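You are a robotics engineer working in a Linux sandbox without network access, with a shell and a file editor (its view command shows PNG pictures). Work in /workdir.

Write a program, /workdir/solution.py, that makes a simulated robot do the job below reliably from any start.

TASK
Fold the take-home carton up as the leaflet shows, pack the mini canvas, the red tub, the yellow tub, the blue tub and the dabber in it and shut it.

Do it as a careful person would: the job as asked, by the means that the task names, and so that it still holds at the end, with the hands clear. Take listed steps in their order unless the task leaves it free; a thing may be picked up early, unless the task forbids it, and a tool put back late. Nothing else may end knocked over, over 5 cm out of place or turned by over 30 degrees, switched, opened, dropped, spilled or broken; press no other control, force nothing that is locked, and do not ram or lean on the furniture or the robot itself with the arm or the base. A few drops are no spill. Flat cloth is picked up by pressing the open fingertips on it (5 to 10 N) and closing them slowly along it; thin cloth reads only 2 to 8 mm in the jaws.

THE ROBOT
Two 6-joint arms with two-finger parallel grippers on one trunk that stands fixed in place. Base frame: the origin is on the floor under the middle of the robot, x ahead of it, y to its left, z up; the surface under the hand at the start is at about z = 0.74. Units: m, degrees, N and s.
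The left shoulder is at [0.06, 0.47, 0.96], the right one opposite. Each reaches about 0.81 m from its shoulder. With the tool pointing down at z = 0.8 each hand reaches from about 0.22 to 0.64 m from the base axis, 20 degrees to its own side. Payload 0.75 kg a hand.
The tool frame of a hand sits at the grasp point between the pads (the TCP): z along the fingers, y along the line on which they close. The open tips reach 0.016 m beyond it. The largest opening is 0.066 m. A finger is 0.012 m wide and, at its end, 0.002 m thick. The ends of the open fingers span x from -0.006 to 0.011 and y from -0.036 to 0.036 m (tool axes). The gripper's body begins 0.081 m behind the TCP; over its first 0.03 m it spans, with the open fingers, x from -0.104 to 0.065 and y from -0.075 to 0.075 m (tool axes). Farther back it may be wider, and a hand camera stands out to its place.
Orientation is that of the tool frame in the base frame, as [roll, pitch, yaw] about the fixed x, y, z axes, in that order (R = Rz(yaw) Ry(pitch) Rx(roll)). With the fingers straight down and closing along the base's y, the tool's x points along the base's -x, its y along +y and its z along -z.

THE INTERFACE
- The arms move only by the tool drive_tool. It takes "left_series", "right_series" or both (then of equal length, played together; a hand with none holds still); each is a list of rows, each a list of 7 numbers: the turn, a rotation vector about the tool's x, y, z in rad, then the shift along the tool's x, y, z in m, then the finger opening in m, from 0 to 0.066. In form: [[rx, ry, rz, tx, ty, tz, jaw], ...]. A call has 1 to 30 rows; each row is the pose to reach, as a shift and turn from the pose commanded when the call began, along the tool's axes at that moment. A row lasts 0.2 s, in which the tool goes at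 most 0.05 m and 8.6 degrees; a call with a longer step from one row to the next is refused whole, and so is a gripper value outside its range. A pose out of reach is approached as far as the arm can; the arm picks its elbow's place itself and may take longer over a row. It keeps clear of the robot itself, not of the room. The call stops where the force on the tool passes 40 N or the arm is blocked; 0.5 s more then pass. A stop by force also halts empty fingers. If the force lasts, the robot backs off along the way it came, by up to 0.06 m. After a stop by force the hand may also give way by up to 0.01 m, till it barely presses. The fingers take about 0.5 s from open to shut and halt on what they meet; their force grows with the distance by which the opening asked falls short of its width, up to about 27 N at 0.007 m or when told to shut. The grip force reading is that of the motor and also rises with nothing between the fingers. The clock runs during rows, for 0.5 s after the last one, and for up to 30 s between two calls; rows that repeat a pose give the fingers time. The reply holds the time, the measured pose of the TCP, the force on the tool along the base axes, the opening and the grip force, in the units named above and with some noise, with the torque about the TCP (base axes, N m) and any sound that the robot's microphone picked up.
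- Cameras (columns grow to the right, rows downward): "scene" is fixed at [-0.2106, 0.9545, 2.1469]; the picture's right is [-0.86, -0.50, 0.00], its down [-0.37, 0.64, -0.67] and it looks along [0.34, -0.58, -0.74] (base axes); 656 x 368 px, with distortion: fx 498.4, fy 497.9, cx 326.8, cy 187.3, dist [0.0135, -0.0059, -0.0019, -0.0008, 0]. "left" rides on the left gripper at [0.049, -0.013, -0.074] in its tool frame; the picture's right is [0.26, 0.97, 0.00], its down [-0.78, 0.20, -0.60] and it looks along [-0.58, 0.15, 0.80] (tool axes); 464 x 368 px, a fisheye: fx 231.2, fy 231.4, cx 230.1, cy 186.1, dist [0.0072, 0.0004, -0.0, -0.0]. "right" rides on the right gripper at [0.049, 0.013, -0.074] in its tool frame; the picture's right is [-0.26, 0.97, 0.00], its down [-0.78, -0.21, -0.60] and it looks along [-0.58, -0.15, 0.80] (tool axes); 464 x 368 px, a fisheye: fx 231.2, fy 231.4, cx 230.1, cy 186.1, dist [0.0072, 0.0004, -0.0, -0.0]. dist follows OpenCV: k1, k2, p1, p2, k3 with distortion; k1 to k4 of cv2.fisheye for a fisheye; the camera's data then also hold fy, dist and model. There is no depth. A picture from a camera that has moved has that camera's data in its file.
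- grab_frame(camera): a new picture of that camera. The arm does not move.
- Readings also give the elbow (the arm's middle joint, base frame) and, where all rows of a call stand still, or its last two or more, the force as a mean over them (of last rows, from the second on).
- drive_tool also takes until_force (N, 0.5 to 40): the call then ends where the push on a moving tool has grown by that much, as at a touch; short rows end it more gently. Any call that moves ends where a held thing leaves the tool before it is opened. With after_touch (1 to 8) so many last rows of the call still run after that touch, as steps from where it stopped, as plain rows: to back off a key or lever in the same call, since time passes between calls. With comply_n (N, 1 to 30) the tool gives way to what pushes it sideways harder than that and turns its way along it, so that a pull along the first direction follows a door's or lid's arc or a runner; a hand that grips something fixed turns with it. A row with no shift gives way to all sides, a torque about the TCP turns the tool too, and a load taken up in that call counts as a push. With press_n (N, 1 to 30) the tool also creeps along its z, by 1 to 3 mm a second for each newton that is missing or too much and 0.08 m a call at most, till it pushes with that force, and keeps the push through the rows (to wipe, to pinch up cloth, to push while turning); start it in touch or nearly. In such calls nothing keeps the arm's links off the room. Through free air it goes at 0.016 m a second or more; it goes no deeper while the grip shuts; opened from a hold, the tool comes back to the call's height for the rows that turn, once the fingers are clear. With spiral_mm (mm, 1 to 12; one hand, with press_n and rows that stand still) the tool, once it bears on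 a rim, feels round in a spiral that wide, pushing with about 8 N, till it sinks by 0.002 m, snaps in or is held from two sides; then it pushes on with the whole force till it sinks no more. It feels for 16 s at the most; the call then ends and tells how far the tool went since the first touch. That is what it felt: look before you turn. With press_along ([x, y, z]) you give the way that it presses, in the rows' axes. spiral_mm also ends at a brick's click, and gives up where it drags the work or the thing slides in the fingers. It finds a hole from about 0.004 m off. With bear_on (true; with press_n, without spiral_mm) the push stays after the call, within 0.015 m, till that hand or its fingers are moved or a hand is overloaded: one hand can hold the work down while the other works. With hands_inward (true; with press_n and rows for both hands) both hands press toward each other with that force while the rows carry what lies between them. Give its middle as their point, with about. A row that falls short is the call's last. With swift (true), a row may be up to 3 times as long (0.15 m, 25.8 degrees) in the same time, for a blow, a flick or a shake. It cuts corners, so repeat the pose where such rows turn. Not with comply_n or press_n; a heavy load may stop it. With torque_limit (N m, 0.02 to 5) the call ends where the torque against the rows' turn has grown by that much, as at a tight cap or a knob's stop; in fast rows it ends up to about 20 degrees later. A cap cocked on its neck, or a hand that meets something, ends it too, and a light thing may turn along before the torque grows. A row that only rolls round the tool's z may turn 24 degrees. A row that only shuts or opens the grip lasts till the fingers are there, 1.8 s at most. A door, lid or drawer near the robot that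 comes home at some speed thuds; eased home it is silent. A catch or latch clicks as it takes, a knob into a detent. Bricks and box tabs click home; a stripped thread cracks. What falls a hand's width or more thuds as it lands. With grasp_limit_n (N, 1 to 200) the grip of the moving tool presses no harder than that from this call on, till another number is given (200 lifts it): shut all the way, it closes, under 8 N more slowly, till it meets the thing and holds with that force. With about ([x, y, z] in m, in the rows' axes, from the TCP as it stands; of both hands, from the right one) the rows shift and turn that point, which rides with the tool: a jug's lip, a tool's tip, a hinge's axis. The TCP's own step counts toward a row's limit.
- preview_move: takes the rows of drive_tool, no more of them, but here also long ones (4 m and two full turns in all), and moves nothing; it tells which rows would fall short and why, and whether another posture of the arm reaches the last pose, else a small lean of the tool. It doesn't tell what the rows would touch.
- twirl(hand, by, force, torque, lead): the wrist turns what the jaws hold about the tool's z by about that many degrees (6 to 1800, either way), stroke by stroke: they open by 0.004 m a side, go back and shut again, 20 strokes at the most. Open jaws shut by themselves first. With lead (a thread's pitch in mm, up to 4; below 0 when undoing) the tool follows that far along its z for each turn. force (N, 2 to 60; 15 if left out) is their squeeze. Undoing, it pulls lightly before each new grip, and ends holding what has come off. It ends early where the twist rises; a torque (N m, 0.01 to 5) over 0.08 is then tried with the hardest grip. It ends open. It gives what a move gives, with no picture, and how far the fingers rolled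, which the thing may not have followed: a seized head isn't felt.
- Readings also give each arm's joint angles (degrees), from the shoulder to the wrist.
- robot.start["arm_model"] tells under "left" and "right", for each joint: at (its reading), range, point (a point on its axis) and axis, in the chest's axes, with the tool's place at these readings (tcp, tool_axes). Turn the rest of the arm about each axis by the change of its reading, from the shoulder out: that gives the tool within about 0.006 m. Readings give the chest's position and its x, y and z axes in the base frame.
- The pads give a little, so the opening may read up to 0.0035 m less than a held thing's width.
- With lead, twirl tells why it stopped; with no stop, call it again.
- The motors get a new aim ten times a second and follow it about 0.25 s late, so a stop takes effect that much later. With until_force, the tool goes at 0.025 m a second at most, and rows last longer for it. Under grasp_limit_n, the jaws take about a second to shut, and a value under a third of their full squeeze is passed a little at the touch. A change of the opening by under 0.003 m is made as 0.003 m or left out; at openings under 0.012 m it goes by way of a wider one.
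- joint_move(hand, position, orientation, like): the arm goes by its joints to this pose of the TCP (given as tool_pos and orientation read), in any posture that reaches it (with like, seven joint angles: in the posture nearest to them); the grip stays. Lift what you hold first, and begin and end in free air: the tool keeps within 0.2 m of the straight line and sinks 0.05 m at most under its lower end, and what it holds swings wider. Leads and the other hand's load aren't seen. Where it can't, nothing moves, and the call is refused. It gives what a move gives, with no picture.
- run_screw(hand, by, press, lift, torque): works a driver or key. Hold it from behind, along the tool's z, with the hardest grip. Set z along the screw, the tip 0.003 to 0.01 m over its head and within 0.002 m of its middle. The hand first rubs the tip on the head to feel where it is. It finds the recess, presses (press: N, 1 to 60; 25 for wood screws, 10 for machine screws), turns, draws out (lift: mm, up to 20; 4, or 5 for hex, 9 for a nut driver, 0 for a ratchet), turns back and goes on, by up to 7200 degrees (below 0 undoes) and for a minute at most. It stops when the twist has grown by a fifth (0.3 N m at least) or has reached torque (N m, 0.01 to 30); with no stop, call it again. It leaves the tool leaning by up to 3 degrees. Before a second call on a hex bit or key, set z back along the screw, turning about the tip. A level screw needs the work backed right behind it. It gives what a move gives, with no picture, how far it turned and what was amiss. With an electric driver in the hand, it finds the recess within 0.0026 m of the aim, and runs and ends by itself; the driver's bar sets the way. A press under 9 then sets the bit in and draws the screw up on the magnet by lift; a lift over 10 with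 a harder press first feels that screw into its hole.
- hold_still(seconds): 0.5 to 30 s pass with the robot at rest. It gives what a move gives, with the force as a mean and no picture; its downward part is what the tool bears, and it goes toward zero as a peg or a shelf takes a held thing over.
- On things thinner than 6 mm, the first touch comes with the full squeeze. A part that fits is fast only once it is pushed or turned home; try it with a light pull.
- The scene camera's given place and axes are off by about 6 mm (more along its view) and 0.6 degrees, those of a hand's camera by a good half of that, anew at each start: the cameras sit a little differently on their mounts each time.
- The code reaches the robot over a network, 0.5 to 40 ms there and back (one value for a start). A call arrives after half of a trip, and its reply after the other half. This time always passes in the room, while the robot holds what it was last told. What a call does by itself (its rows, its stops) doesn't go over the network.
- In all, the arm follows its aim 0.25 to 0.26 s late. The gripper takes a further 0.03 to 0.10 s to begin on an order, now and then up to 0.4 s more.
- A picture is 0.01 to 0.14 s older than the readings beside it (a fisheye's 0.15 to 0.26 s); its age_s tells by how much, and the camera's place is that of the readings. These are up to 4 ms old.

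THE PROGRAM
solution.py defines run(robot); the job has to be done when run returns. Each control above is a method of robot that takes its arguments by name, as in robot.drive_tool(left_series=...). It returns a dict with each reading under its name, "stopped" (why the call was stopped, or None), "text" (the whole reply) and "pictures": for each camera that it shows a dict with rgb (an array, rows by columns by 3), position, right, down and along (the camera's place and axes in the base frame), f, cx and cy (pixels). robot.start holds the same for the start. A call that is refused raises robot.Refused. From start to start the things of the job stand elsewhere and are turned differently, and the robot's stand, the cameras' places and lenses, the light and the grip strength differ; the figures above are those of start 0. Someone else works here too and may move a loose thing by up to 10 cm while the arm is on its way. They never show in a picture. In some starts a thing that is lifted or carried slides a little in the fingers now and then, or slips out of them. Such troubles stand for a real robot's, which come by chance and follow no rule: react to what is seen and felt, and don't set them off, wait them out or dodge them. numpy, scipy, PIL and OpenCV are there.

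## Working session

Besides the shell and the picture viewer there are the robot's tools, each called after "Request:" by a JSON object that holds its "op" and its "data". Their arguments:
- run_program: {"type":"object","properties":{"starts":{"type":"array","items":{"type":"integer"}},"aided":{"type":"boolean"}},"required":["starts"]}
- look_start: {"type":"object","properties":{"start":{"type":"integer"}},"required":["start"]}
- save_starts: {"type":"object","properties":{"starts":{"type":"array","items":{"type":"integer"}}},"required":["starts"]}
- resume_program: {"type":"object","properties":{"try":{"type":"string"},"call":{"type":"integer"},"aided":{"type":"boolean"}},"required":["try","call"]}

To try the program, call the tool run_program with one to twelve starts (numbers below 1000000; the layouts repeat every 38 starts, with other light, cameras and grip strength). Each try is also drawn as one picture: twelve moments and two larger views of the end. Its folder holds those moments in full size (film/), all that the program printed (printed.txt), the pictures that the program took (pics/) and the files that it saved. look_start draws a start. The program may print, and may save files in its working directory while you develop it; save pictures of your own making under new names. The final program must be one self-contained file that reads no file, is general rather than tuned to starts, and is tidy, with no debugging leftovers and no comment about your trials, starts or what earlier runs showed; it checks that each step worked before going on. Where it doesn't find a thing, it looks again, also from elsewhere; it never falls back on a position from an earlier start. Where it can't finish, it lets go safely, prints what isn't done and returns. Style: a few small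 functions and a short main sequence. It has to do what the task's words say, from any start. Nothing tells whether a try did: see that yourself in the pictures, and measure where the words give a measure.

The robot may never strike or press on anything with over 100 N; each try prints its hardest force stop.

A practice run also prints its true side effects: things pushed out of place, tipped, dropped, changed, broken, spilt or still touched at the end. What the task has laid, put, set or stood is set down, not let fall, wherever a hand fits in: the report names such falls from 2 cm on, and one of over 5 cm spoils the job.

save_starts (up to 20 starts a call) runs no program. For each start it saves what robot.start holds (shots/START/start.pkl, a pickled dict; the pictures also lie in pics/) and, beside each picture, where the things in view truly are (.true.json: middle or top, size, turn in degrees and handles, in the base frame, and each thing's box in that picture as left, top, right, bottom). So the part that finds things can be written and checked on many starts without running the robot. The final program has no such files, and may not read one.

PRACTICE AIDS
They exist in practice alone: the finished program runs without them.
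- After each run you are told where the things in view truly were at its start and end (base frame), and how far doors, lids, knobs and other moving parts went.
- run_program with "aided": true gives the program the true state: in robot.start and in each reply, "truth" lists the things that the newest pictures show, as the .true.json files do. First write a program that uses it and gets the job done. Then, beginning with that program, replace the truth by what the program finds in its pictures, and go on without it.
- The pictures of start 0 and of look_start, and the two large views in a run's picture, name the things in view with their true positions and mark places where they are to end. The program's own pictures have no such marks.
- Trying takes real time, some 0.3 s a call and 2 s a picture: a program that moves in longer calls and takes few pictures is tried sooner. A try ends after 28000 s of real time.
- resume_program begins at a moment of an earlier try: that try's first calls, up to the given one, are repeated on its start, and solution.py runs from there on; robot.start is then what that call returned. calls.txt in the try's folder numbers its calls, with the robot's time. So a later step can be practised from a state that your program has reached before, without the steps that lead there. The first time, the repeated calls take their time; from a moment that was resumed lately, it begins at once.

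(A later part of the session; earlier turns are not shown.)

```bash
cd /workdir && cat dev/track0.py dev/lab1.py dev/g1.py
```

```text
NAMES = list(PANELS)
HINGES = NAMES[1:]
def _lineage(n): return [] if n == 'base' else _lineage(PANELS[n][0]) + [n]
MOVED_BY = np.array([[j in _lineage(n) for j in HINGES] for n in NAMES])
def _edges(step=0.005):
    """Points along the panels' borders: panel, place, outward normal, and the panel creased on there (or -1)."""
    out = []
    for i, n in enumerate(NAMES):
        for o in [PANELS[n][3]] + ([s[::-1] for s in SLOTS] if n == 'base' else []):
            for a, b in zip(o, np.roll(o, -1, 0)):
                L = np.linalg.norm(b - a); m = np.array([(b - a)[1], -(b - a)[0]]) / L; k = round(L / step)
                for t in (np.arange(k) + .5) / max(k, 1):
                    p = a + (b - a) * t
                    near = [j for j, c in enumerate(NAMES) if j != i and inside(PANELS[c][3], (p + 0.0005 * m)[None])[0]]
                    if not near or near[0] > i:
                        out += [(i, (*p, z), (*m, 0), near[0] if near else -1) for z in (0, CARD)]
    return [np.array(c) for c in zip(*out)]
E_PANEL, E_POINT, E_OUT, E_CREASE = _edges()
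def _hull(o):
    v = o[ConvexHull(o).vertices]; d = np.roll(v, -1, 0) - v; m = np.c_[d[:, 1], -d[:, 0]] / np.linalg.norm(d, axis=1)[:, None]
    return m, (m * v).sum(1)
HULLS = [_hull(PANELS[n][3]) for n in NAMES]

def panel_hits(F, eye, points):
    """For each panel, where the line of sight to each point meets it (1 is at the point), or inf."""
    out = np.full((len(NAMES), len(points)), np.inf)
    for i, (m, c) in enumerate(HULLS):
        I = inv(F[i]); e = apply(I, eye); d = apply(I, points) - e
        for z in (0.0003, CARD - 0.0003):
            t = (z - e[2]) / np.where(abs(d[:, 2]) < 1e-9, 1e-9, d[:, 2])
            ok = (((e[:2] + d[:, :2] * t[:, None]) @ m.T - c).max(1) < -0.0003) & (t > 0)
            out[i] = np.minimum(out[i], np.where(ok, t, np.inf))
    return out

def turned(T, w, d):
    return pose(Rot.from_rotvec(w).as_matrix() @ T[:3, :3], T[:3, 3] + d)

class Belief:
    """A Kalman filter over the carton's pose, its crease angles and the errors of both arms."""
    CARTON, ANGLES, ARM = slice(0, 6), slice(6, 20), {'left': slice(20, 29), 'right': slice(29, 38)}
    def __init__(s, C):
        s.C0 = C; s.x = np.zeros(38)
        arm = [*np.radians([.5, .6, .8, 2, 2, 2]), .002, .002, .002]
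        s.P = np.diag(np.array([.002, .002, .05, .015, .015, .0002] + [.003] * 14 + arm * 2) ** 2)
    def carton(s, x=None):
        x = s.x if x is None else x; return turned(s.C0, x[:3], x[3:6])
    def angles(s): return dict(zip(HINGES, np.degrees(s.x[s.ANGLES])))
    def frames(s, x=None):
        x = s.x if x is None else x; F = fold(dict(zip(HINGES, np.degrees(x[s.ANGLES])))); C = s.carton(x)
        return np.array([C @ F[n] for n in NAMES])
    def reset(s, i, value, sd):
        s.x[i] = value; s.P[i, :] = s.P[:, i] = 0; s.P[i, i] = sd ** 2
    def expect(s, name, deg, sd): s.reset(6 + HINGES.index(name), np.radians(deg), np.radians(sd))
    def loosen(s, part, sd): s.P[part, part] += np.diag(np.square(sd))
    def shaken(s, shift, turn, tilt=0.):
        """The carton may have slid, turned and tipped by about this much (m, degrees)."""
        s.C0 = s.carton(); s.x[:6] = 0
        s.loosen(s.CARTON, [*np.radians([tilt, tilt, turn]), shift, shift, np.radians(tilt) * .08])
    def level(s):
        C = s.carton(); s.C0 = pose(rot(Z, np.degrees(np.arctan2(C[1, 0], C[0, 0]))), [*C[:2, 3], TABLE_Z]); s.x[:6] = 0
        for i, sd in ((0, .002), (1, .002), (5, .0002)): s.reset(i, 0, sd)
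    @staticmethod
    def arm_jacobian(h, q):
        T, P, A = chain(h, q)
        return np.block([[A.T, np.zeros((3, 3))], [np.cross(A, T[:3, 3] - P).T, np.eye(3)]])
    def true_tool(s, h, T, q, x=None, sign=1):
        e = sign * s.arm_jacobian(h, q) @ (s.x if x is None else x)[s.ARM[h]]; return turned(T, e[:3], e[3:])

    def sight(s, cam, h, T, q, mount, x):
        """The edges in view: pixel, normal, kind, and the normal shift's derivative by the state."""
        F = s.frames(x); tool = s.true_tool(h, T, q, x); eye = tool @ mount
        R = F[E_PANEL, :3, :3]; top = E_POINT[:, 2] > 0; crease = E_CREASE >= 0
        bend = np.where(crease, x[5 + E_CREASE], 0)
        local = E_POINT - E_OUT * (top * np.tan(np.clip(bend, 0, 2.1) / 2) * CARD / 2)[:, None]
        p = np.einsum('nij,nj->ni', R, local) + F[E_PANEL, :3, 3]; m = np.einsum('nij,nj->ni', R, E_OUT)
        up = R[:, :, 2] * np.where(top, 1, -1)[:, None]; v = eye[:3, 3] - p; far = np.linalg.norm(v, axis=1)
        face, cut = (up * v).sum(1) / far > 0.05, (m * v).sum(1) / far > 0.05
        uv = cam.project(p, eye); H, W = cam.rgb.shape[:2]
        k = np.flatnonzero((face | cut & ~crease) & (uv > 3).all(1) & (uv < [W - 4, H - 4]).all(1) & (p[:, 2] > TABLE_Z - .02))
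        hits = panel_hits(F, eye[:3, 3], p[k]); col = np.arange(len(k))
        hits[E_PANEL[k], col] = np.inf; hits[np.where(crease[k], E_CREASE[k], E_PANEL[k]), col] = np.inf
        first = hits.min(0); keep = first > 1 - 0.0005 / far[k]; k = k[keep]; backed = np.isfinite(first[keep])
        p, uv, face, cut, crease = p[k], uv[k], face[k], cut[k], crease[k]
        D = np.stack([(cam.project(p + 1e-4 * e, eye) - uv) / 1e-4 for e in np.eye(3)], -1)
        t = np.einsum('nij,nj->ni', D, np.cross(up[k], m[k])); size = np.linalg.norm(t, axis=1); t /= size[:, None]
        n = np.c_[t[:, 1], -t[:, 0]]; g = np.einsum('ni,nij->nj', n, D)
        flip = np.sign((g * np.where(face[:, None], m[k], up[k])).sum(1))[:, None]; n, g = n * flip, g * flip
        kind = np.where(crease, np.where(abs(bend[k]) < .45, 3, 2), np.where(face, np.where(cut | ~backed, 0, 2), 1))
        band = np.where(cut, abs((g * up[k]).sum(1)) * CARD, 0)
        J = np.zeros((len(k), 38)); J[:, :3] = np.cross(p - F[0, :3, 3], g); J[:, 3:6] = g
        for j, name in enumerate(HINGES):
            J[:, 6 + j] = MOVED_BY[E_PANEL[k], j] * (np.cross(p - apply(F[j + 1], PANELS[name][1]), g) @ (F[j + 1, :3, :3] @ PANELS[name][2]))
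        J[:, s.ARM[h]] = -np.c_[np.cross(p - tool[:3, 3], g), g] @ s.arm_jacobian(h, q)
        weight = np.clip(size * 0.005 / 4, 0, 1) * np.where((kind == 1) & (band < 2.5), 0, 1) * np.array([1, .5, .5, .25])[kind]
        k2 = weight > 0
        return uv[k2], n[k2], kind[k2], J[k2], weight[k2], E_PANEL[k][k2]

    @staticmethod
    def profiles(grey, blind, uv, n, kind, reach):
        """How strongly the picture shows each edge at each shift along its normal."""
        d = np.arange(-reach - 2, reach + 2.1, 0.5 if reach < 8 else 1.); step = round(1 / (d[1] - d[0]))
        def sample(img, side, border):
            w = (uv[:, None] + n[:, None] * d[None, :, None] + side * n[:, None, ::-1] * [1, -1]).astype(np.float32)
            return cv2.remap(img, w[..., 0], w[..., 1], cv2.INTER_LINEAR, borderValue=border)
        g = sum(sample(grey, a, 0) for a in (-2, 0, 2)) / 3; a = 2 * step; mid = g[:, a:-a]
        fall = g[:, step:-3 * step] - g[:, 3 * step:-step]
        e = np.choose(kind[:, None], [fall, -fall, 1.5 * abs(fall), 3 * (np.minimum(g[:, :-2 * a], g[:, 2 * a:]) - mid)])
        hidden = sample(blind, 0, 1)[:, a:-a] > 0
        return d[a:-a], np.where(hidden, 0, np.clip(e, 0, None)), hidden[:, hidden.shape[1] // 2]

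    def update(s, pic, h, T, q, mount):
        """Fits the model to a hand camera's picture. Returns the share of edges found, for each panel and in all."""
        cam = Cam(pic); view = (cam, h, T, q, mount)
        light = np.percentile(cam.rgb[..., 0], 90)
        blind = cv2.dilate(cv2.morphologyEx((cam.rgb.max(2) < 0.36 * light).astype(np.uint8), cv2.MORPH_OPEN, np.ones((6, 6))), np.ones((7, 7))).astype(np.float32)
        log = np.log(cam.rgb[..., 0].astype(np.float32) + 0.25 * light)
        x = s.x.copy(); info = np.linalg.inv(s.P); P = s.P
        for round_, keep in enumerate((1, .6, .35, .2, .12, .07, .04, 0, 0)):
            uv, n, kind, J, weight, panel = s.sight(*view, x)
            if len(uv) < 15: return {}, 0.
            sd = np.clip(keep * np.sqrt(((J @ s.P) * J).sum(1)), 0, 20) + 0.8
            reach = int(min(40, 2.5 * np.percentile(sd, 90)))
            d, e, hidden = s.profiles(cv2.GaussianBlur(log, (0, 0), 0.6 + reach / 25), blind, uv, n, kind, reach)
            peak = (e >= np.roll(e, 1, 1)) & (e > np.roll(e, -1, 1)); peak[:, [0, -1]] = False
            like = peak * np.clip((e - 0.012) / 0.08, 0, 1) * (1 + e)
            lo, hi = np.roll(e, 1, 1), np.roll(e, -1, 1)
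            at = d + (d[1] - d[0]) * np.clip((hi - lo) / (2 * (2 * e - lo - hi) + 1e-6), -.5, .5)
            dx = np.zeros(38)
            for _ in range(4):
                w = like * np.exp(-0.5 * ((at - (J @ dx)[:, None]) / sd[:, None]) ** 2)
                total = w.sum(1); r = (w * at).sum(1) / (total + 1e-9)
                w = weight * ~hidden * total / (total + 0.15) / (2 * sd) ** 2
                A = J.T @ (J * w[:, None]) + info
                dx = np.linalg.solve(A, J.T @ (w * r) - info @ (x - s.x))
            x += dx
        found = (total > 0.2) * weight * ~hidden; seen = weight * ~hidden * (kind < 2)
        share = {n: ((found * (kind < 2))[panel == i].sum(), seen[panel == i].sum()) for i, n in enumerate(NAMES)}
        s.debug = (uv, n, kind, hidden, total, r)
        s.fit = x, np.linalg.inv(A)
        return share, (found * (kind < 2)).sum() / (seen.sum() + 5)
    def accept(s): s.x, s.P = s.fit[0], (s.fit[1] + s.fit[1].T) / 2
import builtins, pickle
np.set_printoptions(suppress=True,linewidth=200)
SIM=globals().get('SIM')
if not SIM:
    _LOG=open('log.txt','w')
    def print(*a): builtins.print(*a,file=_LOG); _LOG.flush()
NICE={'left side':'sideL','right side':'sideR','left front ear':'fearL','right front ear':'fearR','left back ear':'bearL','right back ear':'bearR','front wall':'front','wall top':'top','inner wall':'inner','back wall':'back','lid':'lid','lid flap':'flap','left lid wing':'wingL','right lid wing':'wingR'}
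class Lab(Rig):
    def __init__(s,robot):
        s.truth={}; s.log=[]; s.moves=[]; s.fresh=set(); super().__init__(robot); s.note(robot.start)
        t=s.truth['carton']; s.belief=Belief(pose(rot(Z,t['yaw']),[*t['centre'][:2],TABLE_Z])); s.aid()
    def note(s,r):
        if r.get('truth'): s.fresh=set()
        for t in r.get('truth') or []:
            n=t['name'].replace('take-home ','').replace('carton ',''); n=NICE.get(n,n); s.truth[n]=t; s.fresh.add(n)
    def take(s,r):
        super().take(r); s.note(r)
        extra=[l for l in r['text'].split('\n') if l and not l.startswith(('left_','right_','clock','chest','stops so far','left joints','right joints'))]
        if extra or r['stopped']: print('   !!',r['stopped'],[e[:200] for e in extra])
    def aid(s,sd=1.):
        """Takes the carton's place and angles from the truth."""
        B=s.belief
        if 'carton' in s.fresh:
            t=s.truth['carton']; B.C0=pose(rot(Z,t['yaw']),[*t['centre'][:2],TABLE_Z]); k=np.radians(t['tilt']+.15)
            for i,d in enumerate([k,k,.006,.0005,.0005,k*.08]): B.reset(i,0,d)
        for n in HINGES:
            if n in s.fresh: B.expect(n,s.truth[n]['now'],sd)
    def see(s,h,tag='',aid=True):
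        if aid and not SIM: s.note(s.robot.grab_frame(camera=h)) if False else None
        if aid: s.aid()
        before=pickle.dumps(s.belief); pic,share,found=s.look(h); a=s.arm[h]
        if aid and found>.5: pass
        if not SIM: s.log.append(dict(tag=tag,cam=h,pic=pic,read=a.read,q=a.q,mount=s.mount[h],truth={n:s.truth[n] for n in s.fresh},belief=before,n=s.robot.n)); pickle.dump(s.log,open('log.pkl','wb'))
        J=Belief.arm_jacobian(h,a.q); e=J@s.belief.x[Belief.ARM[h]]
        msg=f' see {h} {tag} {found:.2f} err {np.degrees(e[:3]).round(1)} {(e[3:]*1000).round(1)}'
        if SIM: msg+=f' off by {((apply(inv(s.belief.carton())@s.tool(h),TIP)-apply(inv(SIM.body("base"))@SIM.body(h),TIP))*1000).round(1)}'
        print(msg)
    def snap(s,cam,tag=''):
        r=s.robot.grab_frame(camera=cam); s.note(r)
        if not SIM: s.log.append(dict(tag=tag,cam=cam,pic=r['pictures'][cam])); pickle.dump(s.log,open('log.pkl','wb'))
    def state(s,tag,*hands,view=None):
        t=s.truth['carton']; C=pose(rot(Z,t['yaw']),[*t['centre'][:2],TABLE_Z]); out=f"#{s.robot.n} {tag} t={s.last['clock']:.1f}"
        said=s.__dict__.setdefault('said',{})
        for h in hands:
            a=s.arm[h]
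            if h!=hands[0]: out+=f' | hold {np.linalg.norm(a.force):.0f}'; continue
            out+=f" | {h[0]} {(apply(inv(C)@s.tool(h),TIP)*1000).round(0)} e{(C[:3,:3].T@(a.read-a.goal)[:3,3]*1000).round(0)} F{(C[:3,:3].T@a.force).round(0)} gap {a.gap*1000:.1f}/{a.grip:.0f}"
        out+=' | '+' '.join(f"{n}={s.truth[n]['now']:.0f}" for n in HINGES if n in s.fresh and abs(s.truth[n]['now']-said.get(n,0))>1.6)+f" | {t['centre']} {t['yaw']} {t['tilt']}"
        said.update({n:s.truth[n]['now'] for n in HINGES if n in s.fresh and abs(s.truth[n]['now']-said.get(n,0))>1.6})
        print(out.replace('. ',' ').replace('.]',']').replace('  ',' ').replace('[ ','['))
        if SIM:
            print('      ',' '.join(w for w in SIM.touch().split() if not (len(hands)>1 and w.startswith(hands[1][0]+':') and ('>base' in w or '>lid' in w))),*[f'q{h[0]}{s.arm[h].q.round(0).astype(int).tolist()}' for h in hands if abs(s.arm[h].q[4])<15 or s.arm[h].q[1]>64 or abs(s.arm[h].q[[3,5]]).max()>165],SIM.hits or ''); SIM.hits={}
            if view is not False: SIM.view(**{**VIEW,**OPT.get('view',{}),**(view or {})},tag=tag)
VIEW=dict(az=-100,el=15,width=.45)
class Counted:
    """Counts calls and keeps the rig's state before each, for resuming."""
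    def __init__(s,robot,n=0): s._r=robot; s.n=n; s.start=robot.start; s.Refused=robot.Refused; s.rig=None; s.states={}
    def keep(s):
        if s.rig: s.states[s.n]=pickle.dumps(_plain(s.rig))
    def save(s): pickle.dump(s.states,open('states.pkl','wb'))
    def __getattr__(s,name):
        def call(**kw):
            s.n+=1; return getattr(s._r,name)(**kw)
        return call
def _plain(g):
    d={k:v for k,v in g.__dict__.items() if k not in('robot','log','arm','belief','last')}
    d['last']={k:v for k,v in g.last.items() if k!='pictures'}; d['arm']={h:a.__dict__ for h,a in g.arm.items()}
    d['belief']={k:v for k,v in g.belief.__dict__.items() if k not in('debug','fit')}
    return d
Belief.__reduce__=lambda s:(dict,([(k,v) for k,v in s.__dict__.items() if k not in('debug','fit')],))
def _revive(cls,d): o=cls.__new__(cls); o.__dict__.update(d); return o
def mark(g,tag):
    g.robot.keep(); print(f'== mark {g.robot.n} {tag}')
    if not SIM: g.robot.save()
def run(robot):
    st=globals().get('RESUME'); r=Counted(robot,st[0] if st else 0)
    if st and st[1]:
        d=pickle.loads(st[1]); g=_revive(Lab,d); g.arm={h:_revive(Arm,a) for h,a in d['arm'].items()}; g.belief=_revive(Belief,d['belief']); g.robot=r; g.log=[]
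    elif st:
        g=Lab.__new__(Lab); g.truth={}; g.log=[]; g.fresh=set(); g.robot=r; g.arm={h:Arm(h,robot.start) for h in HANDS}; g.last=robot.start; g.mount={h:np.array(m) for h,m in st[2].items()}
        g.note(r.grab_frame(camera='scene')); g.belief=Belief(np.eye(4)); g.aid()
    else: g=Lab(r)
    r.rig=g
    try: main(g)
    except Exception:
        import traceback; print(traceback.format_exc())
    mark(g,'end'); return g
VARIANTS=[(6,200),(3,3),(10,200),(5,5)]
def main(g):
    OPT['log']=1; OPT['fine']=1; A=lambda n:g.belief.angles()[n]
    def need(n,lo):
        g.aid(); assert A(n)>lo,(n,A(n))
    if not hasattr(g,'variant'): g.variant=int(g.robot.start['pictures']['left']['f']*1000)%4; g.swing(PARK)
    if A('fearR')<60:
        hd=Holder(g,'left','sideL',91,[55])
        for n in ('sideR','sideL'):
            for _ in range(2):
                if A(n)<68: lay(g,n,hd,[-50,-70],140); g.aid()
            need(n,60); mark(g,n)
        for n in ('fearL','fearR'): 
            if A(n)<60: fold_ear(g,n,hd); need(n,70); mark(g,n)
        hd.lift(); mark(g,'front ears')
    if A('bearR')<60:
        hd=Holder(g,'right','sideL',91,[-40])
        for n in ('bearL','bearR'): fold_ear(g,n,hd); need(n,70); mark(g,n)
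        hd.lift(); mark(g,'back ears')
    if A('front')<80:
        hd=Holder(g,'left','sideL',91,[40])
        if A('top')<30: lay(g,'top',hd,[0],155); mark(g,'curled')
        roll_front(g,hd)
        hd.lift(); mark(g,'front'); need('front',80)
    if OPT.get('upto')=='front': return
    if A('flap')<60:
        hd=Holder(g,'right','wingL',80,[165])
        for n in ('wingR','wingL'): lay(g,n,hd,[265,285],165)
        lay(g,'flap',hd,[-30,0,30],165); hd.lift(); mark(g,'lid laid')
```

Request:
{"op": "run_program", "data": {"starts": [8,11,18,10], "aided": true}}

```text
start 8: the program ran to its end; ended at 82 s after 136 calls; force stops 0; side effects: th box lid is still touched; picture: runs/026_start8/film.png
truly, at the start (base frame, m): take-home carton middle [0.376, -0.053, 0.741], turned -5.0 degrees; mini canvas middle [0.491, -0.358, 0.754], turned 94.0 degrees; take-home carton inside top [0.376, -0.051, 0.743], turned -5.0 degrees; red tub middle [0.341, 0.435, 0.756], turned -110.0 degrees; yellow tub middle [0.408, 0.411, 0.756], turned -70.0 degrees; blue tub middle [0.476, 0.386, 0.756], turned -30.0 degrees; dabber middle [0.606, -0.355, 0.754], turned -176.0 degrees; take-home carton front wall middle [0.366, -0.173, 0.741], turned to -0.0 degrees (shut 90.0, open 0.0); take-home carton wall top middle [0.364, -0.201, 0.741], turned to -0.0 degrees (shut 90.0, open 0.0); take-home carton left front ear middle [0.251, -0.165, 0.741], turned to -0.0 degrees (shut 90.0, open 0.0); take-home carton inner wall middle [0.362, -0.227, 0.741], turned to 0.0 degrees (shut 90.0, open 0.0); take-home carton left side middle [0.261, -0.043, 0.741], turned to -0.0 degrees (shut 90.0, open 0.0); take-home carton right front ear middle [0.481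, -0.185, 0.741], turned to -0.0 degrees (shut 90.0, open 0.0); take-home carton right side middle [0.492, -0.063, 0.741], turned to 0.0 degrees (shut 90.0, open 0.0); take-home carton left lid wing middle [0.291, 0.194, 0.741], turned to 0.0 degrees (shut 90.0, open 0.0); take-home carton lid middle [0.396, 0.182, 0.741], turned to 0.0 degrees (shut 90.0, open 0.0)
truly, at the end (base frame, m): take-home carton middle [0.378, -0.047, 0.742], turned -5.0 degrees; mini canvas middle [0.491, -0.358, 0.754], turned 94.0 degrees; take-home carton inside top [0.378, -0.045, 0.743], turned -5.0 degrees; red tub middle [0.341, 0.435, 0.756], turned -110.0 degrees; yellow tub middle [0.408, 0.411, 0.756], turned -70.0 degrees; blue tub middle [0.476, 0.386, 0.756], turned -30.0 degrees; dabber middle [0.606, -0.355, 0.754], turned -176.0 degrees; take-home carton back wall middle [0.389, 0.074, 0.741], turned to -0.0 degrees (shut 90.0, open 0.0); take-home carton lid flap middle [0.408, 0.299, 0.742], turned to 0.3 degrees (shut 90.0, open 0.0); take-home carton lid middle [0.399, 0.189, 0.741], turned to 0.0 degrees (shut 90.0, open 0.0); tub board middle [0.419, 0.415, 0.749], turned -110.0 degrees; take-home carton right back ear middle [0.504, 0.063, 0.742], turned to 0.0 degrees (shut 90.0, open 0.0); take-home carton left back ear middle [0.273, 0.083, 0.742], turned to 0.0 degrees (shut 90.0, open 0.0); take-home carton right lid wing middle [0.504, 0.183, 0.742], turned to 0.5 degrees (shut 90.0, open 0.0); take-home carton left lid wing middle [0.293, 0.201, 0.742], turned to 0.8 degrees (shut 90.0, open 0.0); take-home carton right side middle [0.493, -0.056, 0.742], turned to 0.1 degrees (shut 90.0, open 0.0)
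truly, parts that move: take-home carton front wall turns from 90 (shut) to 0 (open) degrees: -0 at the start, -0 to -0 on the way, -0 at the end; take-home carton wall top turns from 90 (shut) to 0 (open) degrees: -0 at the start, -0 to -0 on the way, -0 at the end; take-home carton left front ear turns from 90 (shut) to 0 (open) degrees: -0 at the start, -0 to -0 on the way, -0 at the end; take-home carton inner wall turns from 90 (shut) to 0 (open) degrees: 0 at the start, 0 to 0 on the way, 0 at the end; take-home carton left side turns from 90 (shut) to 0 (open) degrees: -0 at the start, -0 to -0 on the way, 0 at the end; take-home carton right front ear turns from 90 (shut) to 0 (open) degrees: -0 at the start, -0 to -0 on the way, -0 at the end; take-home carton right side turns from 90 (shut) to 0 (open) degrees: 0 at the start, 0 to 0.1 on the way, 0.1 at the end; take-home carton left lid wing turns from 90 (shut) to 0 (open) degrees: 0 at the start, 0 to 0.9 on the way, 0.8 at the end

start 11: the program ran to its end; ended at 79 s after 133 calls; force stops 0; side effects: th box lid is still touched; picture: runs/026_start11/film.png
truly, at the start (base frame, m): take-home carton middle [0.391, -0.121, 0.741], turned 0.0 degrees; mini canvas middle [0.353, -0.409, 0.754], turned 57.0 degrees; take-home carton inside top [0.391, -0.119, 0.743], turned 0.0 degrees; red tub middle [0.39, 0.338, 0.756], turned -98.0 degrees; yellow tub middle [0.461, 0.328, 0.756], turned -58.0 degrees; blue tub middle [0.533, 0.318, 0.756], turned -18.0 degrees; dabber middle [0.446, -0.477, 0.754], turned 147.0 degrees; take-home carton left lid wing middle [0.284, 0.118, 0.741], turned to 0.0 degrees (shut 90.0, open 0.0); take-home carton lid middle [0.39, 0.115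, 0.741], turned to 0.0 degrees (shut 90.0, open 0.0); take-home carton lid flap middle [0.389, 0.226, 0.741], turned to 0.0 degrees (shut 90.0, open 0.0); take-home carton left back ear middle [0.275, -0.001, 0.741], turned to 0.0 degrees (shut 90.0, open 0.0); take-home carton back wall middle [0.39, 0.0, 0.741], turned to -0.0 degrees (shut 90.0, open 0.0); take-home carton right lid wing middle [0.495, 0.119, 0.741], turned to 0.0 degrees (shut 90.0, open 0.0); take-home carton left side middle [0.276, -0.122, 0.741], turned to 0.0 degrees (shut 90.0, open 0.0); take-home carton left front ear middle [0.277, -0.244, 0.741], turned to -0.0 degrees (shut 90.0, open 0.0); take-home carton front wall middle [0.392, -0.242, 0.741], turned to -0.0 degrees (shut 90.0, open 0.0)
truly, at the end (base frame, m): take-home carton middle [0.392, -0.117, 0.742], turned 0.0 degrees; mini canvas middle [0.353, -0.409, 0.754], turned 57.0 degrees; take-home carton inside top [0.392, -0.115, 0.743], turned 0.0 degrees; red tub middle [0.39, 0.338, 0.756], turned -98.0 degrees; yellow tub middle [0.461, 0.328, 0.756], turned -58.0 degrees; blue tub middle [0.533, 0.318, 0.756], turned -18.0 degrees; dabber middle [0.446, -0.477, 0.754], turned 147.0 degrees; take-home carton lid flap middle [0.391, 0.23, 0.742], turned to 0.3 degrees (shut 90.0, open 0.0); take-home carton back wall middle [0.391, 0.004, 0.741], turned to -0.0 degrees (shut 90.0, open 0.0); take-home carton lid middle [0.391, 0.119, 0.741], turned to 0.0 degrees (shut 90.0, open 0.0); take-home carton right back ear middle [0.507, 0.004, 0.742], turned to -0.0 degrees (shut 90.0, open 0.0); take-home carton left back ear middle [0.276, 0.003, 0.742], turned to -0.0 degrees (shut 90.0, open 0.0); take-home carton right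 lid wing middle [0.497, 0.123, 0.742], turned to 0.1 degrees (shut 90.0, open 0.0); take-home carton left lid wing middle [0.285, 0.122, 0.742], turned to 0.1 degrees (shut 90.0, open 0.0); tub board middle [0.47, 0.335, 0.749], turned -98.0 degrees; take-home carton right side middle [0.507, -0.117, 0.742], turned to 0.0 degrees (shut 90.0, open 0.0)
truly, parts that move: take-home carton left lid wing turns from 90 (shut) to 0 (open) degrees: 0 at the start, 0 to 0.1 on the way, 0.1 at the end; take-home carton lid turns from 90 (shut) to 0 (open) degrees: 0 at the start, 0 to 0.6 on the way, 0 at the end; take-home carton lid flap turns from 90 (shut) to 0 (open) degrees: 0 at the start, 0 to 12.7 on the way, 0.3 at the end; take-home carton left back ear turns from 90 (shut) to 0 (open) degrees: 0 at the start, 0 to 0 on the way, -0 at the end; take-home carton back wall turns from 90 (shut) to 0 (open) degrees: -0 at the start, -0.1 to -0 on the way, -0 at the end; take-home carton right lid wing turns from 90 (shut) to 0 (open) degrees: 0 at the start, 0 to 0.1 on the way, 0.1 at the end; take-home carton left side turns from 90 (shut) to 0 (open) degrees: 0 at the start, 0 to 0 on the way, 0 at the end; take-home carton left front ear turns from 90 (shut) to 0 (open) degrees: -0 at the start, -0 to -0 on the way, -0 at the end

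start 18: the program ran to its end; ended at 77 s after 126 calls; force stops 0; side effects: th box lid is still touched; picture: runs/026_start18/film.png
truly, at the start (base frame, m): take-home carton middle [0.378, -0.072, 0.741], turned 6.0 degrees; mini canvas middle [0.502, -0.435, 0.754], turned -124.0 degrees; take-home carton inside top [0.378, -0.07, 0.743], turned 6.0 degrees; red tub middle [0.416, 0.445, 0.756], turned -112.0 degrees; yellow tub middle [0.483, 0.418, 0.756], turned -72.0 degrees; blue tub middle [0.549, 0.391, 0.756], turned -32.0 degrees; dabber middle [0.41, -0.366, 0.754], turned -34.0 degrees; take-home carton left side middle [0.263, -0.084, 0.741], turned to -0.0 degrees (shut 90.0, open 0.0); take-home carton lid middle [0.354, 0.163, 0.741], turned to -0.0 degrees (shut 90.0, open 0.0); take-home carton left lid wing middle [0.248, 0.155, 0.741], turned to 0.0 degrees (shut 90.0, open 0.0); take-home carton back wall middle [0.366, 0.048, 0.741], turned to -0.0 degrees (shut 90.0, open 0.0); take-home carton left back ear middle [0.251, 0.036, 0.741], turned to 0.0 degrees (shut 90.0, open 0.0); take-home carton lid flap middle [0.342, 0.274, 0.741], turned to 0.0 degrees (shut 90.0, open 0.0); take-home carton left front ear middle [0.276, -0.206, 0.741], turned to -0.0 degrees (shut 90.0, open 0.0); take-home carton right lid wing middle [0.458, 0.178, 0.741], turned to 0.0 degrees (shut 90.0, open 0.0); take-home carton front wall middle [0.391, -0.192, 0.741], turned to -0.0 degrees (shut 90.0, open 0.0)
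truly, at the end (base frame, m): take-home carton middle [0.38, -0.066, 0.742], turned 6.0 degrees; mini canvas middle [0.502, -0.435, 0.754], turned -124.0 degrees; red tub middle [0.416, 0.445, 0.756], turned -112.0 degrees; yellow tub middle [0.483, 0.418, 0.756], turned -72.0 degrees; blue tub middle [0.549, 0.391, 0.756], turned -32.0 degrees; dabber middle [0.41, -0.366, 0.754], turned -34.0 degrees; take-home carton lid flap middle [0.345, 0.28, 0.742], turned to 0.2 degrees (shut 90.0, open 0.0); take-home carton back wall middle [0.368, 0.054, 0.741], turned to -0.0 degrees (shut 90.0, open 0.0); take-home carton lid middle [0.356, 0.169, 0.741], turned to 0.0 degrees (shut 90.0, open 0.0); take-home carton left back ear middle [0.253, 0.042, 0.742], turned to 0.0 degrees (shut 90.0, open 0.0); take-home carton right back ear middle [0.483, 0.066, 0.742], turned to -0.0 degrees (shut 90.0, open 0.0); take-home carton left lid wing middle [0.25, 0.162, 0.742], turned to 0.1 degrees (shut 90.0, open 0.0); take-home carton right lid wing middle [0.461, 0.183, 0.742], turned to 0.1 degrees (shut 90.0, open 0.0); take-home carton left side middle [0.265, -0.077, 0.742], turned to -0.0 degrees (shut 90.0, open 0.0); take-home carton right side middle [0.495, -0.054, 0.742], turned to 0.0 degrees (shut 90.0, open 0.0); tub board middle [0.493, 0.422, 0.749], turned -112.0 degrees
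truly, parts that move: take-home carton left side turns from 90 (shut) to 0 (open) degrees: -0 at the start, -0 to -0 on the way, -0 at the end; take-home carton lid turns from 90 (shut) to 0 (open) degrees: -0 at the start, -0 to 0.1 on the way, 0 at the end; take-home carton left lid wing turns from 90 (shut) to 0 (open) degrees: 0 at the start, 0 to 0.1 on the way, 0.1 at the end; take-home carton back wall turns from 90 (shut) to 0 (open) degrees: -0 at the start, -0 to -0 on the way, -0 at the end; take-home carton left back ear turns from 90 (shut) to 0 (open) degrees: 0 at the start, 0 to 0 on the way, 0 at the end; take-home carton lid flap turns from 90 (shut) to 0 (open) degrees: 0 at the start, 0 to 12.4 on the way, 0.2 at the end; take-home carton left front ear turns from 90 (shut) to 0 (open) degrees: -0 at the start, -0 to -0 on the way, -0 at the end; take-home carton right lid wing turns from 90 (shut) to 0 (open) degrees: 0 at the start, 0 to 0.1 on the way, 0.1 at the end

start 10: the program ran to its end; ended at 76 s after 125 calls; force stops 0; side effects: th box lid is still touched; picture: runs/026_start10/film.png
truly, at the start (base frame, m): take-home carton middle [0.393, -0.104, 0.741], turned 13.0 degrees; mini canvas middle [0.592, -0.386, 0.754], turned -63.0 degrees; take-home carton inside top [0.392, -0.102, 0.743], turned 13.0 degrees; red tub middle [0.482, 0.366, 0.756], turned -94.0 degrees; yellow tub middle [0.553, 0.362, 0.756], turned -54.0 degrees; blue tub middle [0.625, 0.357, 0.756], turned -14.0 degrees; dabber middle [0.488, -0.434, 0.754], turned 27.0 degrees; take-home carton lid flap middle [0.312, 0.234, 0.741], turned to 0.0 degrees (shut 90.0, open 0.0); take-home carton lid middle [0.338, 0.126,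 0.741], turned to -0.0 degrees (shut 90.0, open 0.0); take-home carton right lid wing middle [0.44, 0.154, 0.741], turned to 0.0 degrees (shut 90.0, open 0.0); take-home carton left side middle [0.28, -0.131, 0.741], turned to 0.0 degrees (shut 90.0, open 0.0); take-home carton left lid wing middle [0.234, 0.104, 0.741], turned to 0.0 degrees (shut 90.0, open 0.0); take-home carton left front ear middle [0.309, -0.25, 0.741], turned to -0.0 degrees (shut 90.0, open 0.0); take-home carton back wall middle [0.364, 0.014, 0.741], turned to -0.0 degrees (shut 90.0, open 0.0); take-home carton right back ear middle [0.477, 0.04, 0.741], turned to 0.0 degrees (shut 90.0, open 0.0); take-home carton front wall middle [0.421, -0.221, 0.741], turned to -0.0 degrees (shut 90.0, open 0.0)
truly, at the end (base frame, m): take-home carton middle [0.393, -0.096, 0.742], turned 13.0 degrees; mini canvas middle [0.592, -0.386, 0.754], turned -63.0 degrees; take-home carton inside top [0.393, -0.094, 0.743], turned 13.0 degrees; red tub middle [0.482, 0.366, 0.756], turned -94.0 degrees; yellow tub middle [0.553, 0.362, 0.756], turned -54.0 degrees; blue tub middle [0.625, 0.357, 0.756], turned -14.0 degrees; dabber middle [0.488, -0.434, 0.754], turned 27.0 degrees; take-home carton lid flap middle [0.315, 0.243, 0.742], turned to 0.2 degrees (shut 90.0, open 0.0); take-home carton back wall middle [0.366, 0.022, 0.742], turned to -0.1 degrees (shut 90.0, open 0.0); take-home carton lid middle [0.34, 0.135, 0.741], turned to 0.1 degrees (shut 90.0, open 0.0); take-home carton left back ear middle [0.254, -0.005, 0.742], turned to 0.0 degrees (shut 90.0, open 0.0); take-home carton right back ear middle [0.479, 0.047, 0.742], turned to 0.0 degrees (shut 90.0, open 0.0); take-home carton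 left lid wing middle [0.236, 0.114, 0.742], turned to 0.1 degrees (shut 90.0, open 0.0); take-home carton right lid wing middle [0.442, 0.161, 0.742], turned to 0.1 degrees (shut 90.0, open 0.0); take-home carton left side middle [0.28, -0.122, 0.742], turned to 0.0 degrees (shut 90.0, open 0.0); take-home carton right side middle [0.506, -0.07, 0.742], turned to 0.0 degrees (shut 90.0, open 0.0)
truly, parts that move: take-home carton lid flap turns from 90 (shut) to 0 (open) degrees: 0 at the start, 0 to 8 on the way, 0.2 at the end; take-home carton lid turns from 90 (shut) to 0 (open) degrees: -0 at the start, -0 to 2.4 on the way, 0.1 at the end; take-home carton right lid wing turns from 90 (shut) to 0 (open) degrees: 0 at the start, 0 to 0.1 on the way, 0.1 at the end; take-home carton left side turns from 90 (shut) to 0 (open) degrees: 0 at the start, 0 to 0 on the way, 0 at the end; take-home carton left lid wing turns from 90 (shut) to 0 (open) degrees: 0 at the start, 0 to 0.1 on the way, 0.1 at the end; take-home carton left front ear turns from 90 (shut) to 0 (open) degrees: -0 at the start, -0 to -0 on the way, -0 at the end; take-home carton back wall turns from 90 (shut) to 0 (open) degrees: -0 at the start, -0.1 to -0 on the way, -0.1 at the end; take-home carton right back ear turns from 90 (shut) to 0 (open) degrees: 0 at the start, 0 to 0 on the way, 0 at the end
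```

```bash
cd /workdir && grep -h -e RESULT -e Trace -e Error runs/026_*/log.txt
```

```text
RESULT F6 tilt-18 lean25 N3 at [37.6 -0.7 -4.3] Fz5 grip4.6: [4.4 4.2 g4.8] [10.8 0.3 g0.0]
RESULT F2.5 tilt-18 lean0 N3 at [38.7 -4.5 -4.7] Fz3 grip1.4: [6.1 5.4 g2.8] [11.9 0.1 g0.3] [12.0 0.1 g0.1] [16.4 0.1 g0.1] [20.2 0.1 g0.0]
RESULT F6 tilt-35 lean0 N12 at [38.   1.1 -4. ] Fz14 grip0.1: [4.7 3.9 g5.0] [12.9 -0.0 g0.2]
RESULT F2.5 tilt-35 lean25 N3 at [38.1  2.9 -2.5] Fz14 grip1.7: [6.1 0.2 g0.1] [8.8 0.2 g0.1] [9.2 0.2 g0.1] [13.0 0.2 g0.1] [17.0 0.2 g0.1]
RESULT F2.5 tilt-35 lean25 N12 at [38.5  2.3 -3.2] Fz30 grip0.1: [3.6 2.9 g2.6] [10.4 0.5 g0.0] [10.6 0.5 g0.1] [14.5 0.5 g0.1] [17.8 0.5 g0.0]
RESULT F2.5 tilt-4 lean25 N3 at [37.7  0.5 -3.9] Fz5 grip3.0: [8.3 0.9 g0.1] [10.4 0.9 g0.1] [10.6 0.9 g0.0] [13.4 0.9 g0.0] [17.3 0.9 g0.1]
RESULT F6 tilt-35 lean25 N3 at [27.3  2.  -1.1] Fz7 grip0.2: [7.7 -0.0 g0.1]
RESULT F2.5 tilt-18 lean25 N3 at [38.   2.5 -3.3] Fz8 grip2.5: [3.9 3.6 g3.6] [7.2 4.3 g2.4] [7.4 4.3 g2.8] [11.0 4.6 g2.8] [14.3 5.1 g2.7]
RESULT F2.5 tilt-4 lean0 N3 at [37.8  5.2 -3.6] Fz3 grip2.2: [5.2 0.0 g0.1] [11.3 0.0 g0.1] [11.4 0.0 g0.0] [13.0 0.0 g0.1] [16.7 0.0 g0.1]
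RESULT F6 tilt-18 lean0 N3 at [36.2 -2.7 -4.1] Fz7 grip4.3: [4.1 3.6 g3.0] [7.7 7.1 g3.5] [7.8 7.3 g3.1] [15.0 0.0 g0.1]
RESULT F6 tilt-35 lean0 N3 at [36.1 -4.5 -2.8] Fz10 grip4.1: [4.7 1.7 g4.2] [12.9 0.3 g0.0]
RESULT F2.5 tilt-35 lean0 N12 at [37.1 -3.9 -3.8] Fz22 grip0.1: [5.8 0.2 g0.1] [9.6 0.2 g0.1] [9.8 0.2 g0.1] [13.8 0.2 g0.0]
RESULT F2.5 tilt-35 lean25 N12 at [37.7  1.  -2.9] Fz27 grip0.0: [1.5 0.9 g1.6] [7.4 0.7 g0.1] [8.3 0.7 g0.0] [10.9 0.7 g0.1] [14.8 0.7 g0.1]
RESULT F2.5 tilt-18 lean25 N12 at [38.3 -0.2 -3.5] Fz23 grip0.0: [1.5 1.5 g0.8] [6.5 0.6 g0.0] [7.6 0.6 g0.1] [10.9 0.6 g0.1] [14.7 0.6 g0.1]
RESULT F2.5 tilt-35 lean0 N3 at [37.  -5.7 -3.6] Fz12 grip0.4: [5.4 0.5 g0.1] [10.4 0.5 g0.1] [10.5 0.5 g0.0] [14.7 0.5 g0.0]
RESULT F6 tilt-4 lean0 N12 at [38.6  2.  -5.8] Fz16 grip4.3: [6.0 5.5 g4.5] [8.6 7.6 g3.6] [9.1 7.6 g3.5] [12.0 8.5 g3.7] [21.3 0.2 g0.1]
RESULT F6 tilt-18 lean25 N3 at [37.2 -2.  -3.6] Fz10 grip3.6: [4.1 4.2 g4.6] [10.2 -0.0 g0.0] [11.4 -0.0 g0.0]
RESULT F6 tilt-35 lean25 N12 at [37.1 -1.8 -2.8] Fz27 grip0.2: [4.7 3.6 g4.2] [11.4 0.3 g0.0]
RESULT F2.5 tilt-35 lean25 N12 at [37.9 -2.9 -3. ] Fz26 grip0.1: [6.6 0.7 g0.1] [11.4 0.7 g0.0] [11.5 0.7 g0.1] [13.7 0.7 g0.0] [17.2 0.7 g0.1]
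RESULT F2.5 tilt-4 lean25 N12 at [38.  -3.4 -5.2] Fz19 grip2.7: [4.1 3.8 g2.5] [9.8 0.1 g0.1] [10.3 0.1 g0.1] [12.5 0.1 g0.1] [17.4 0.1 g0.0]
RESULT F2.5 tilt-35 lean0 N12 at [38.   2.5 -3.9] Fz17 grip0.0: [10.1 0.0 g0.1]
RESULT F2.5 tilt-18 lean25 N3 at [38.5  0.6 -3.4] Fz10 grip2.8: [3.2 3.1 g2.5] [9.6 0.1 g0.0] [10.1 0.1 g0.1] [13.6 0.1 g0.1] [16.8 0.1 g0.1]
RESULT F2.5 tilt-18 lean25 N12 at [37.8  0.8 -3.4] Fz24 grip0.6: [5.3 5.2 g2.9] [11.8 0.1 g0.0] [12.0 0.1 g0.0] [14.3 0.1 g0.0] [17.6 0.1 g0.0]
RESULT F6 tilt-18 lean0 N12 at [38.3 -2.9 -4.8] Fz18 grip2.8: [6.9 6.7 g4.6] [8.5 8.2 g4.0] [8.7 8.3 g4.3] [16.9 0.1 g0.0]
RESULT F6 tilt-35 lean25 N3 at [38.   1.4 -2.5] Fz15 grip1.5: [0.2 0.0 g3.4] [8.8 0.2 g0.1]
RESULT F6 tilt-35 lean0 N3 at [37.4 -4.1 -2.6] Fz7 grip2.7: [4.8 4.8 g4.9] [7.3 7.1 g4.6] [9.8 0.0 g0.1]
RESULT F6 tilt-18 lean25 N12 at [39.   0.7 -3. ] Fz29 grip0.8: [1.9 1.8 g3.6] [5.1 4.8 g4.4] [5.3 5.0 g4.4] [7.4 7.1 g4.1] [11.8 8.8 g4.1]
RESULT F6 tilt-4 lean25 N3 at [38.1 -2.  -4.7] Fz9 grip3.7: [2.0 2.2 g3.8] [6.4 6.1 g3.5] [6.6 6.3 g3.6] [9.0 7.3 g2.7] [12.5 8.2 g3.9]
RESULT F6 tilt-18 lean0 N3 at [37.6 -1.8 -3.5] Fz12 grip5.2: [3.7 3.6 g3.9] [7.2 7.0 g4.7] [7.4 7.2 g4.9] [9.9 7.6 g4.2] [13.9 7.9 g4.1]
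RESULT F2.5 tilt-18 lean25 N12 at [43.1 -0.1 -3.6] Fz28 grip0.1: [2.5 1.8 g1.7] [8.7 0.8 g0.0] [8.9 0.8 g0.0] [11.1 0.8 g0.1] [15.0 0.8 g0.1]
RESULT F2.5 tilt-18 lean25 N3 at [38.2  2.  -2.8] Fz13 grip0.6: [1.5 2.6 g2.1] [5.3 5.7 g1.9] [5.6 5.7 g2.1] [7.9 6.0 g2.0] [13.4 -0.0 g0.1]
RESULT F6 tilt-35 lean25 N12 at [37.4  2.3 -2.3] Fz30 grip0.0: [0.5 0.1 g3.0] [4.8 4.3 g3.3] [4.9 4.3 g3.3] [11.0 0.2 g0.0]
```

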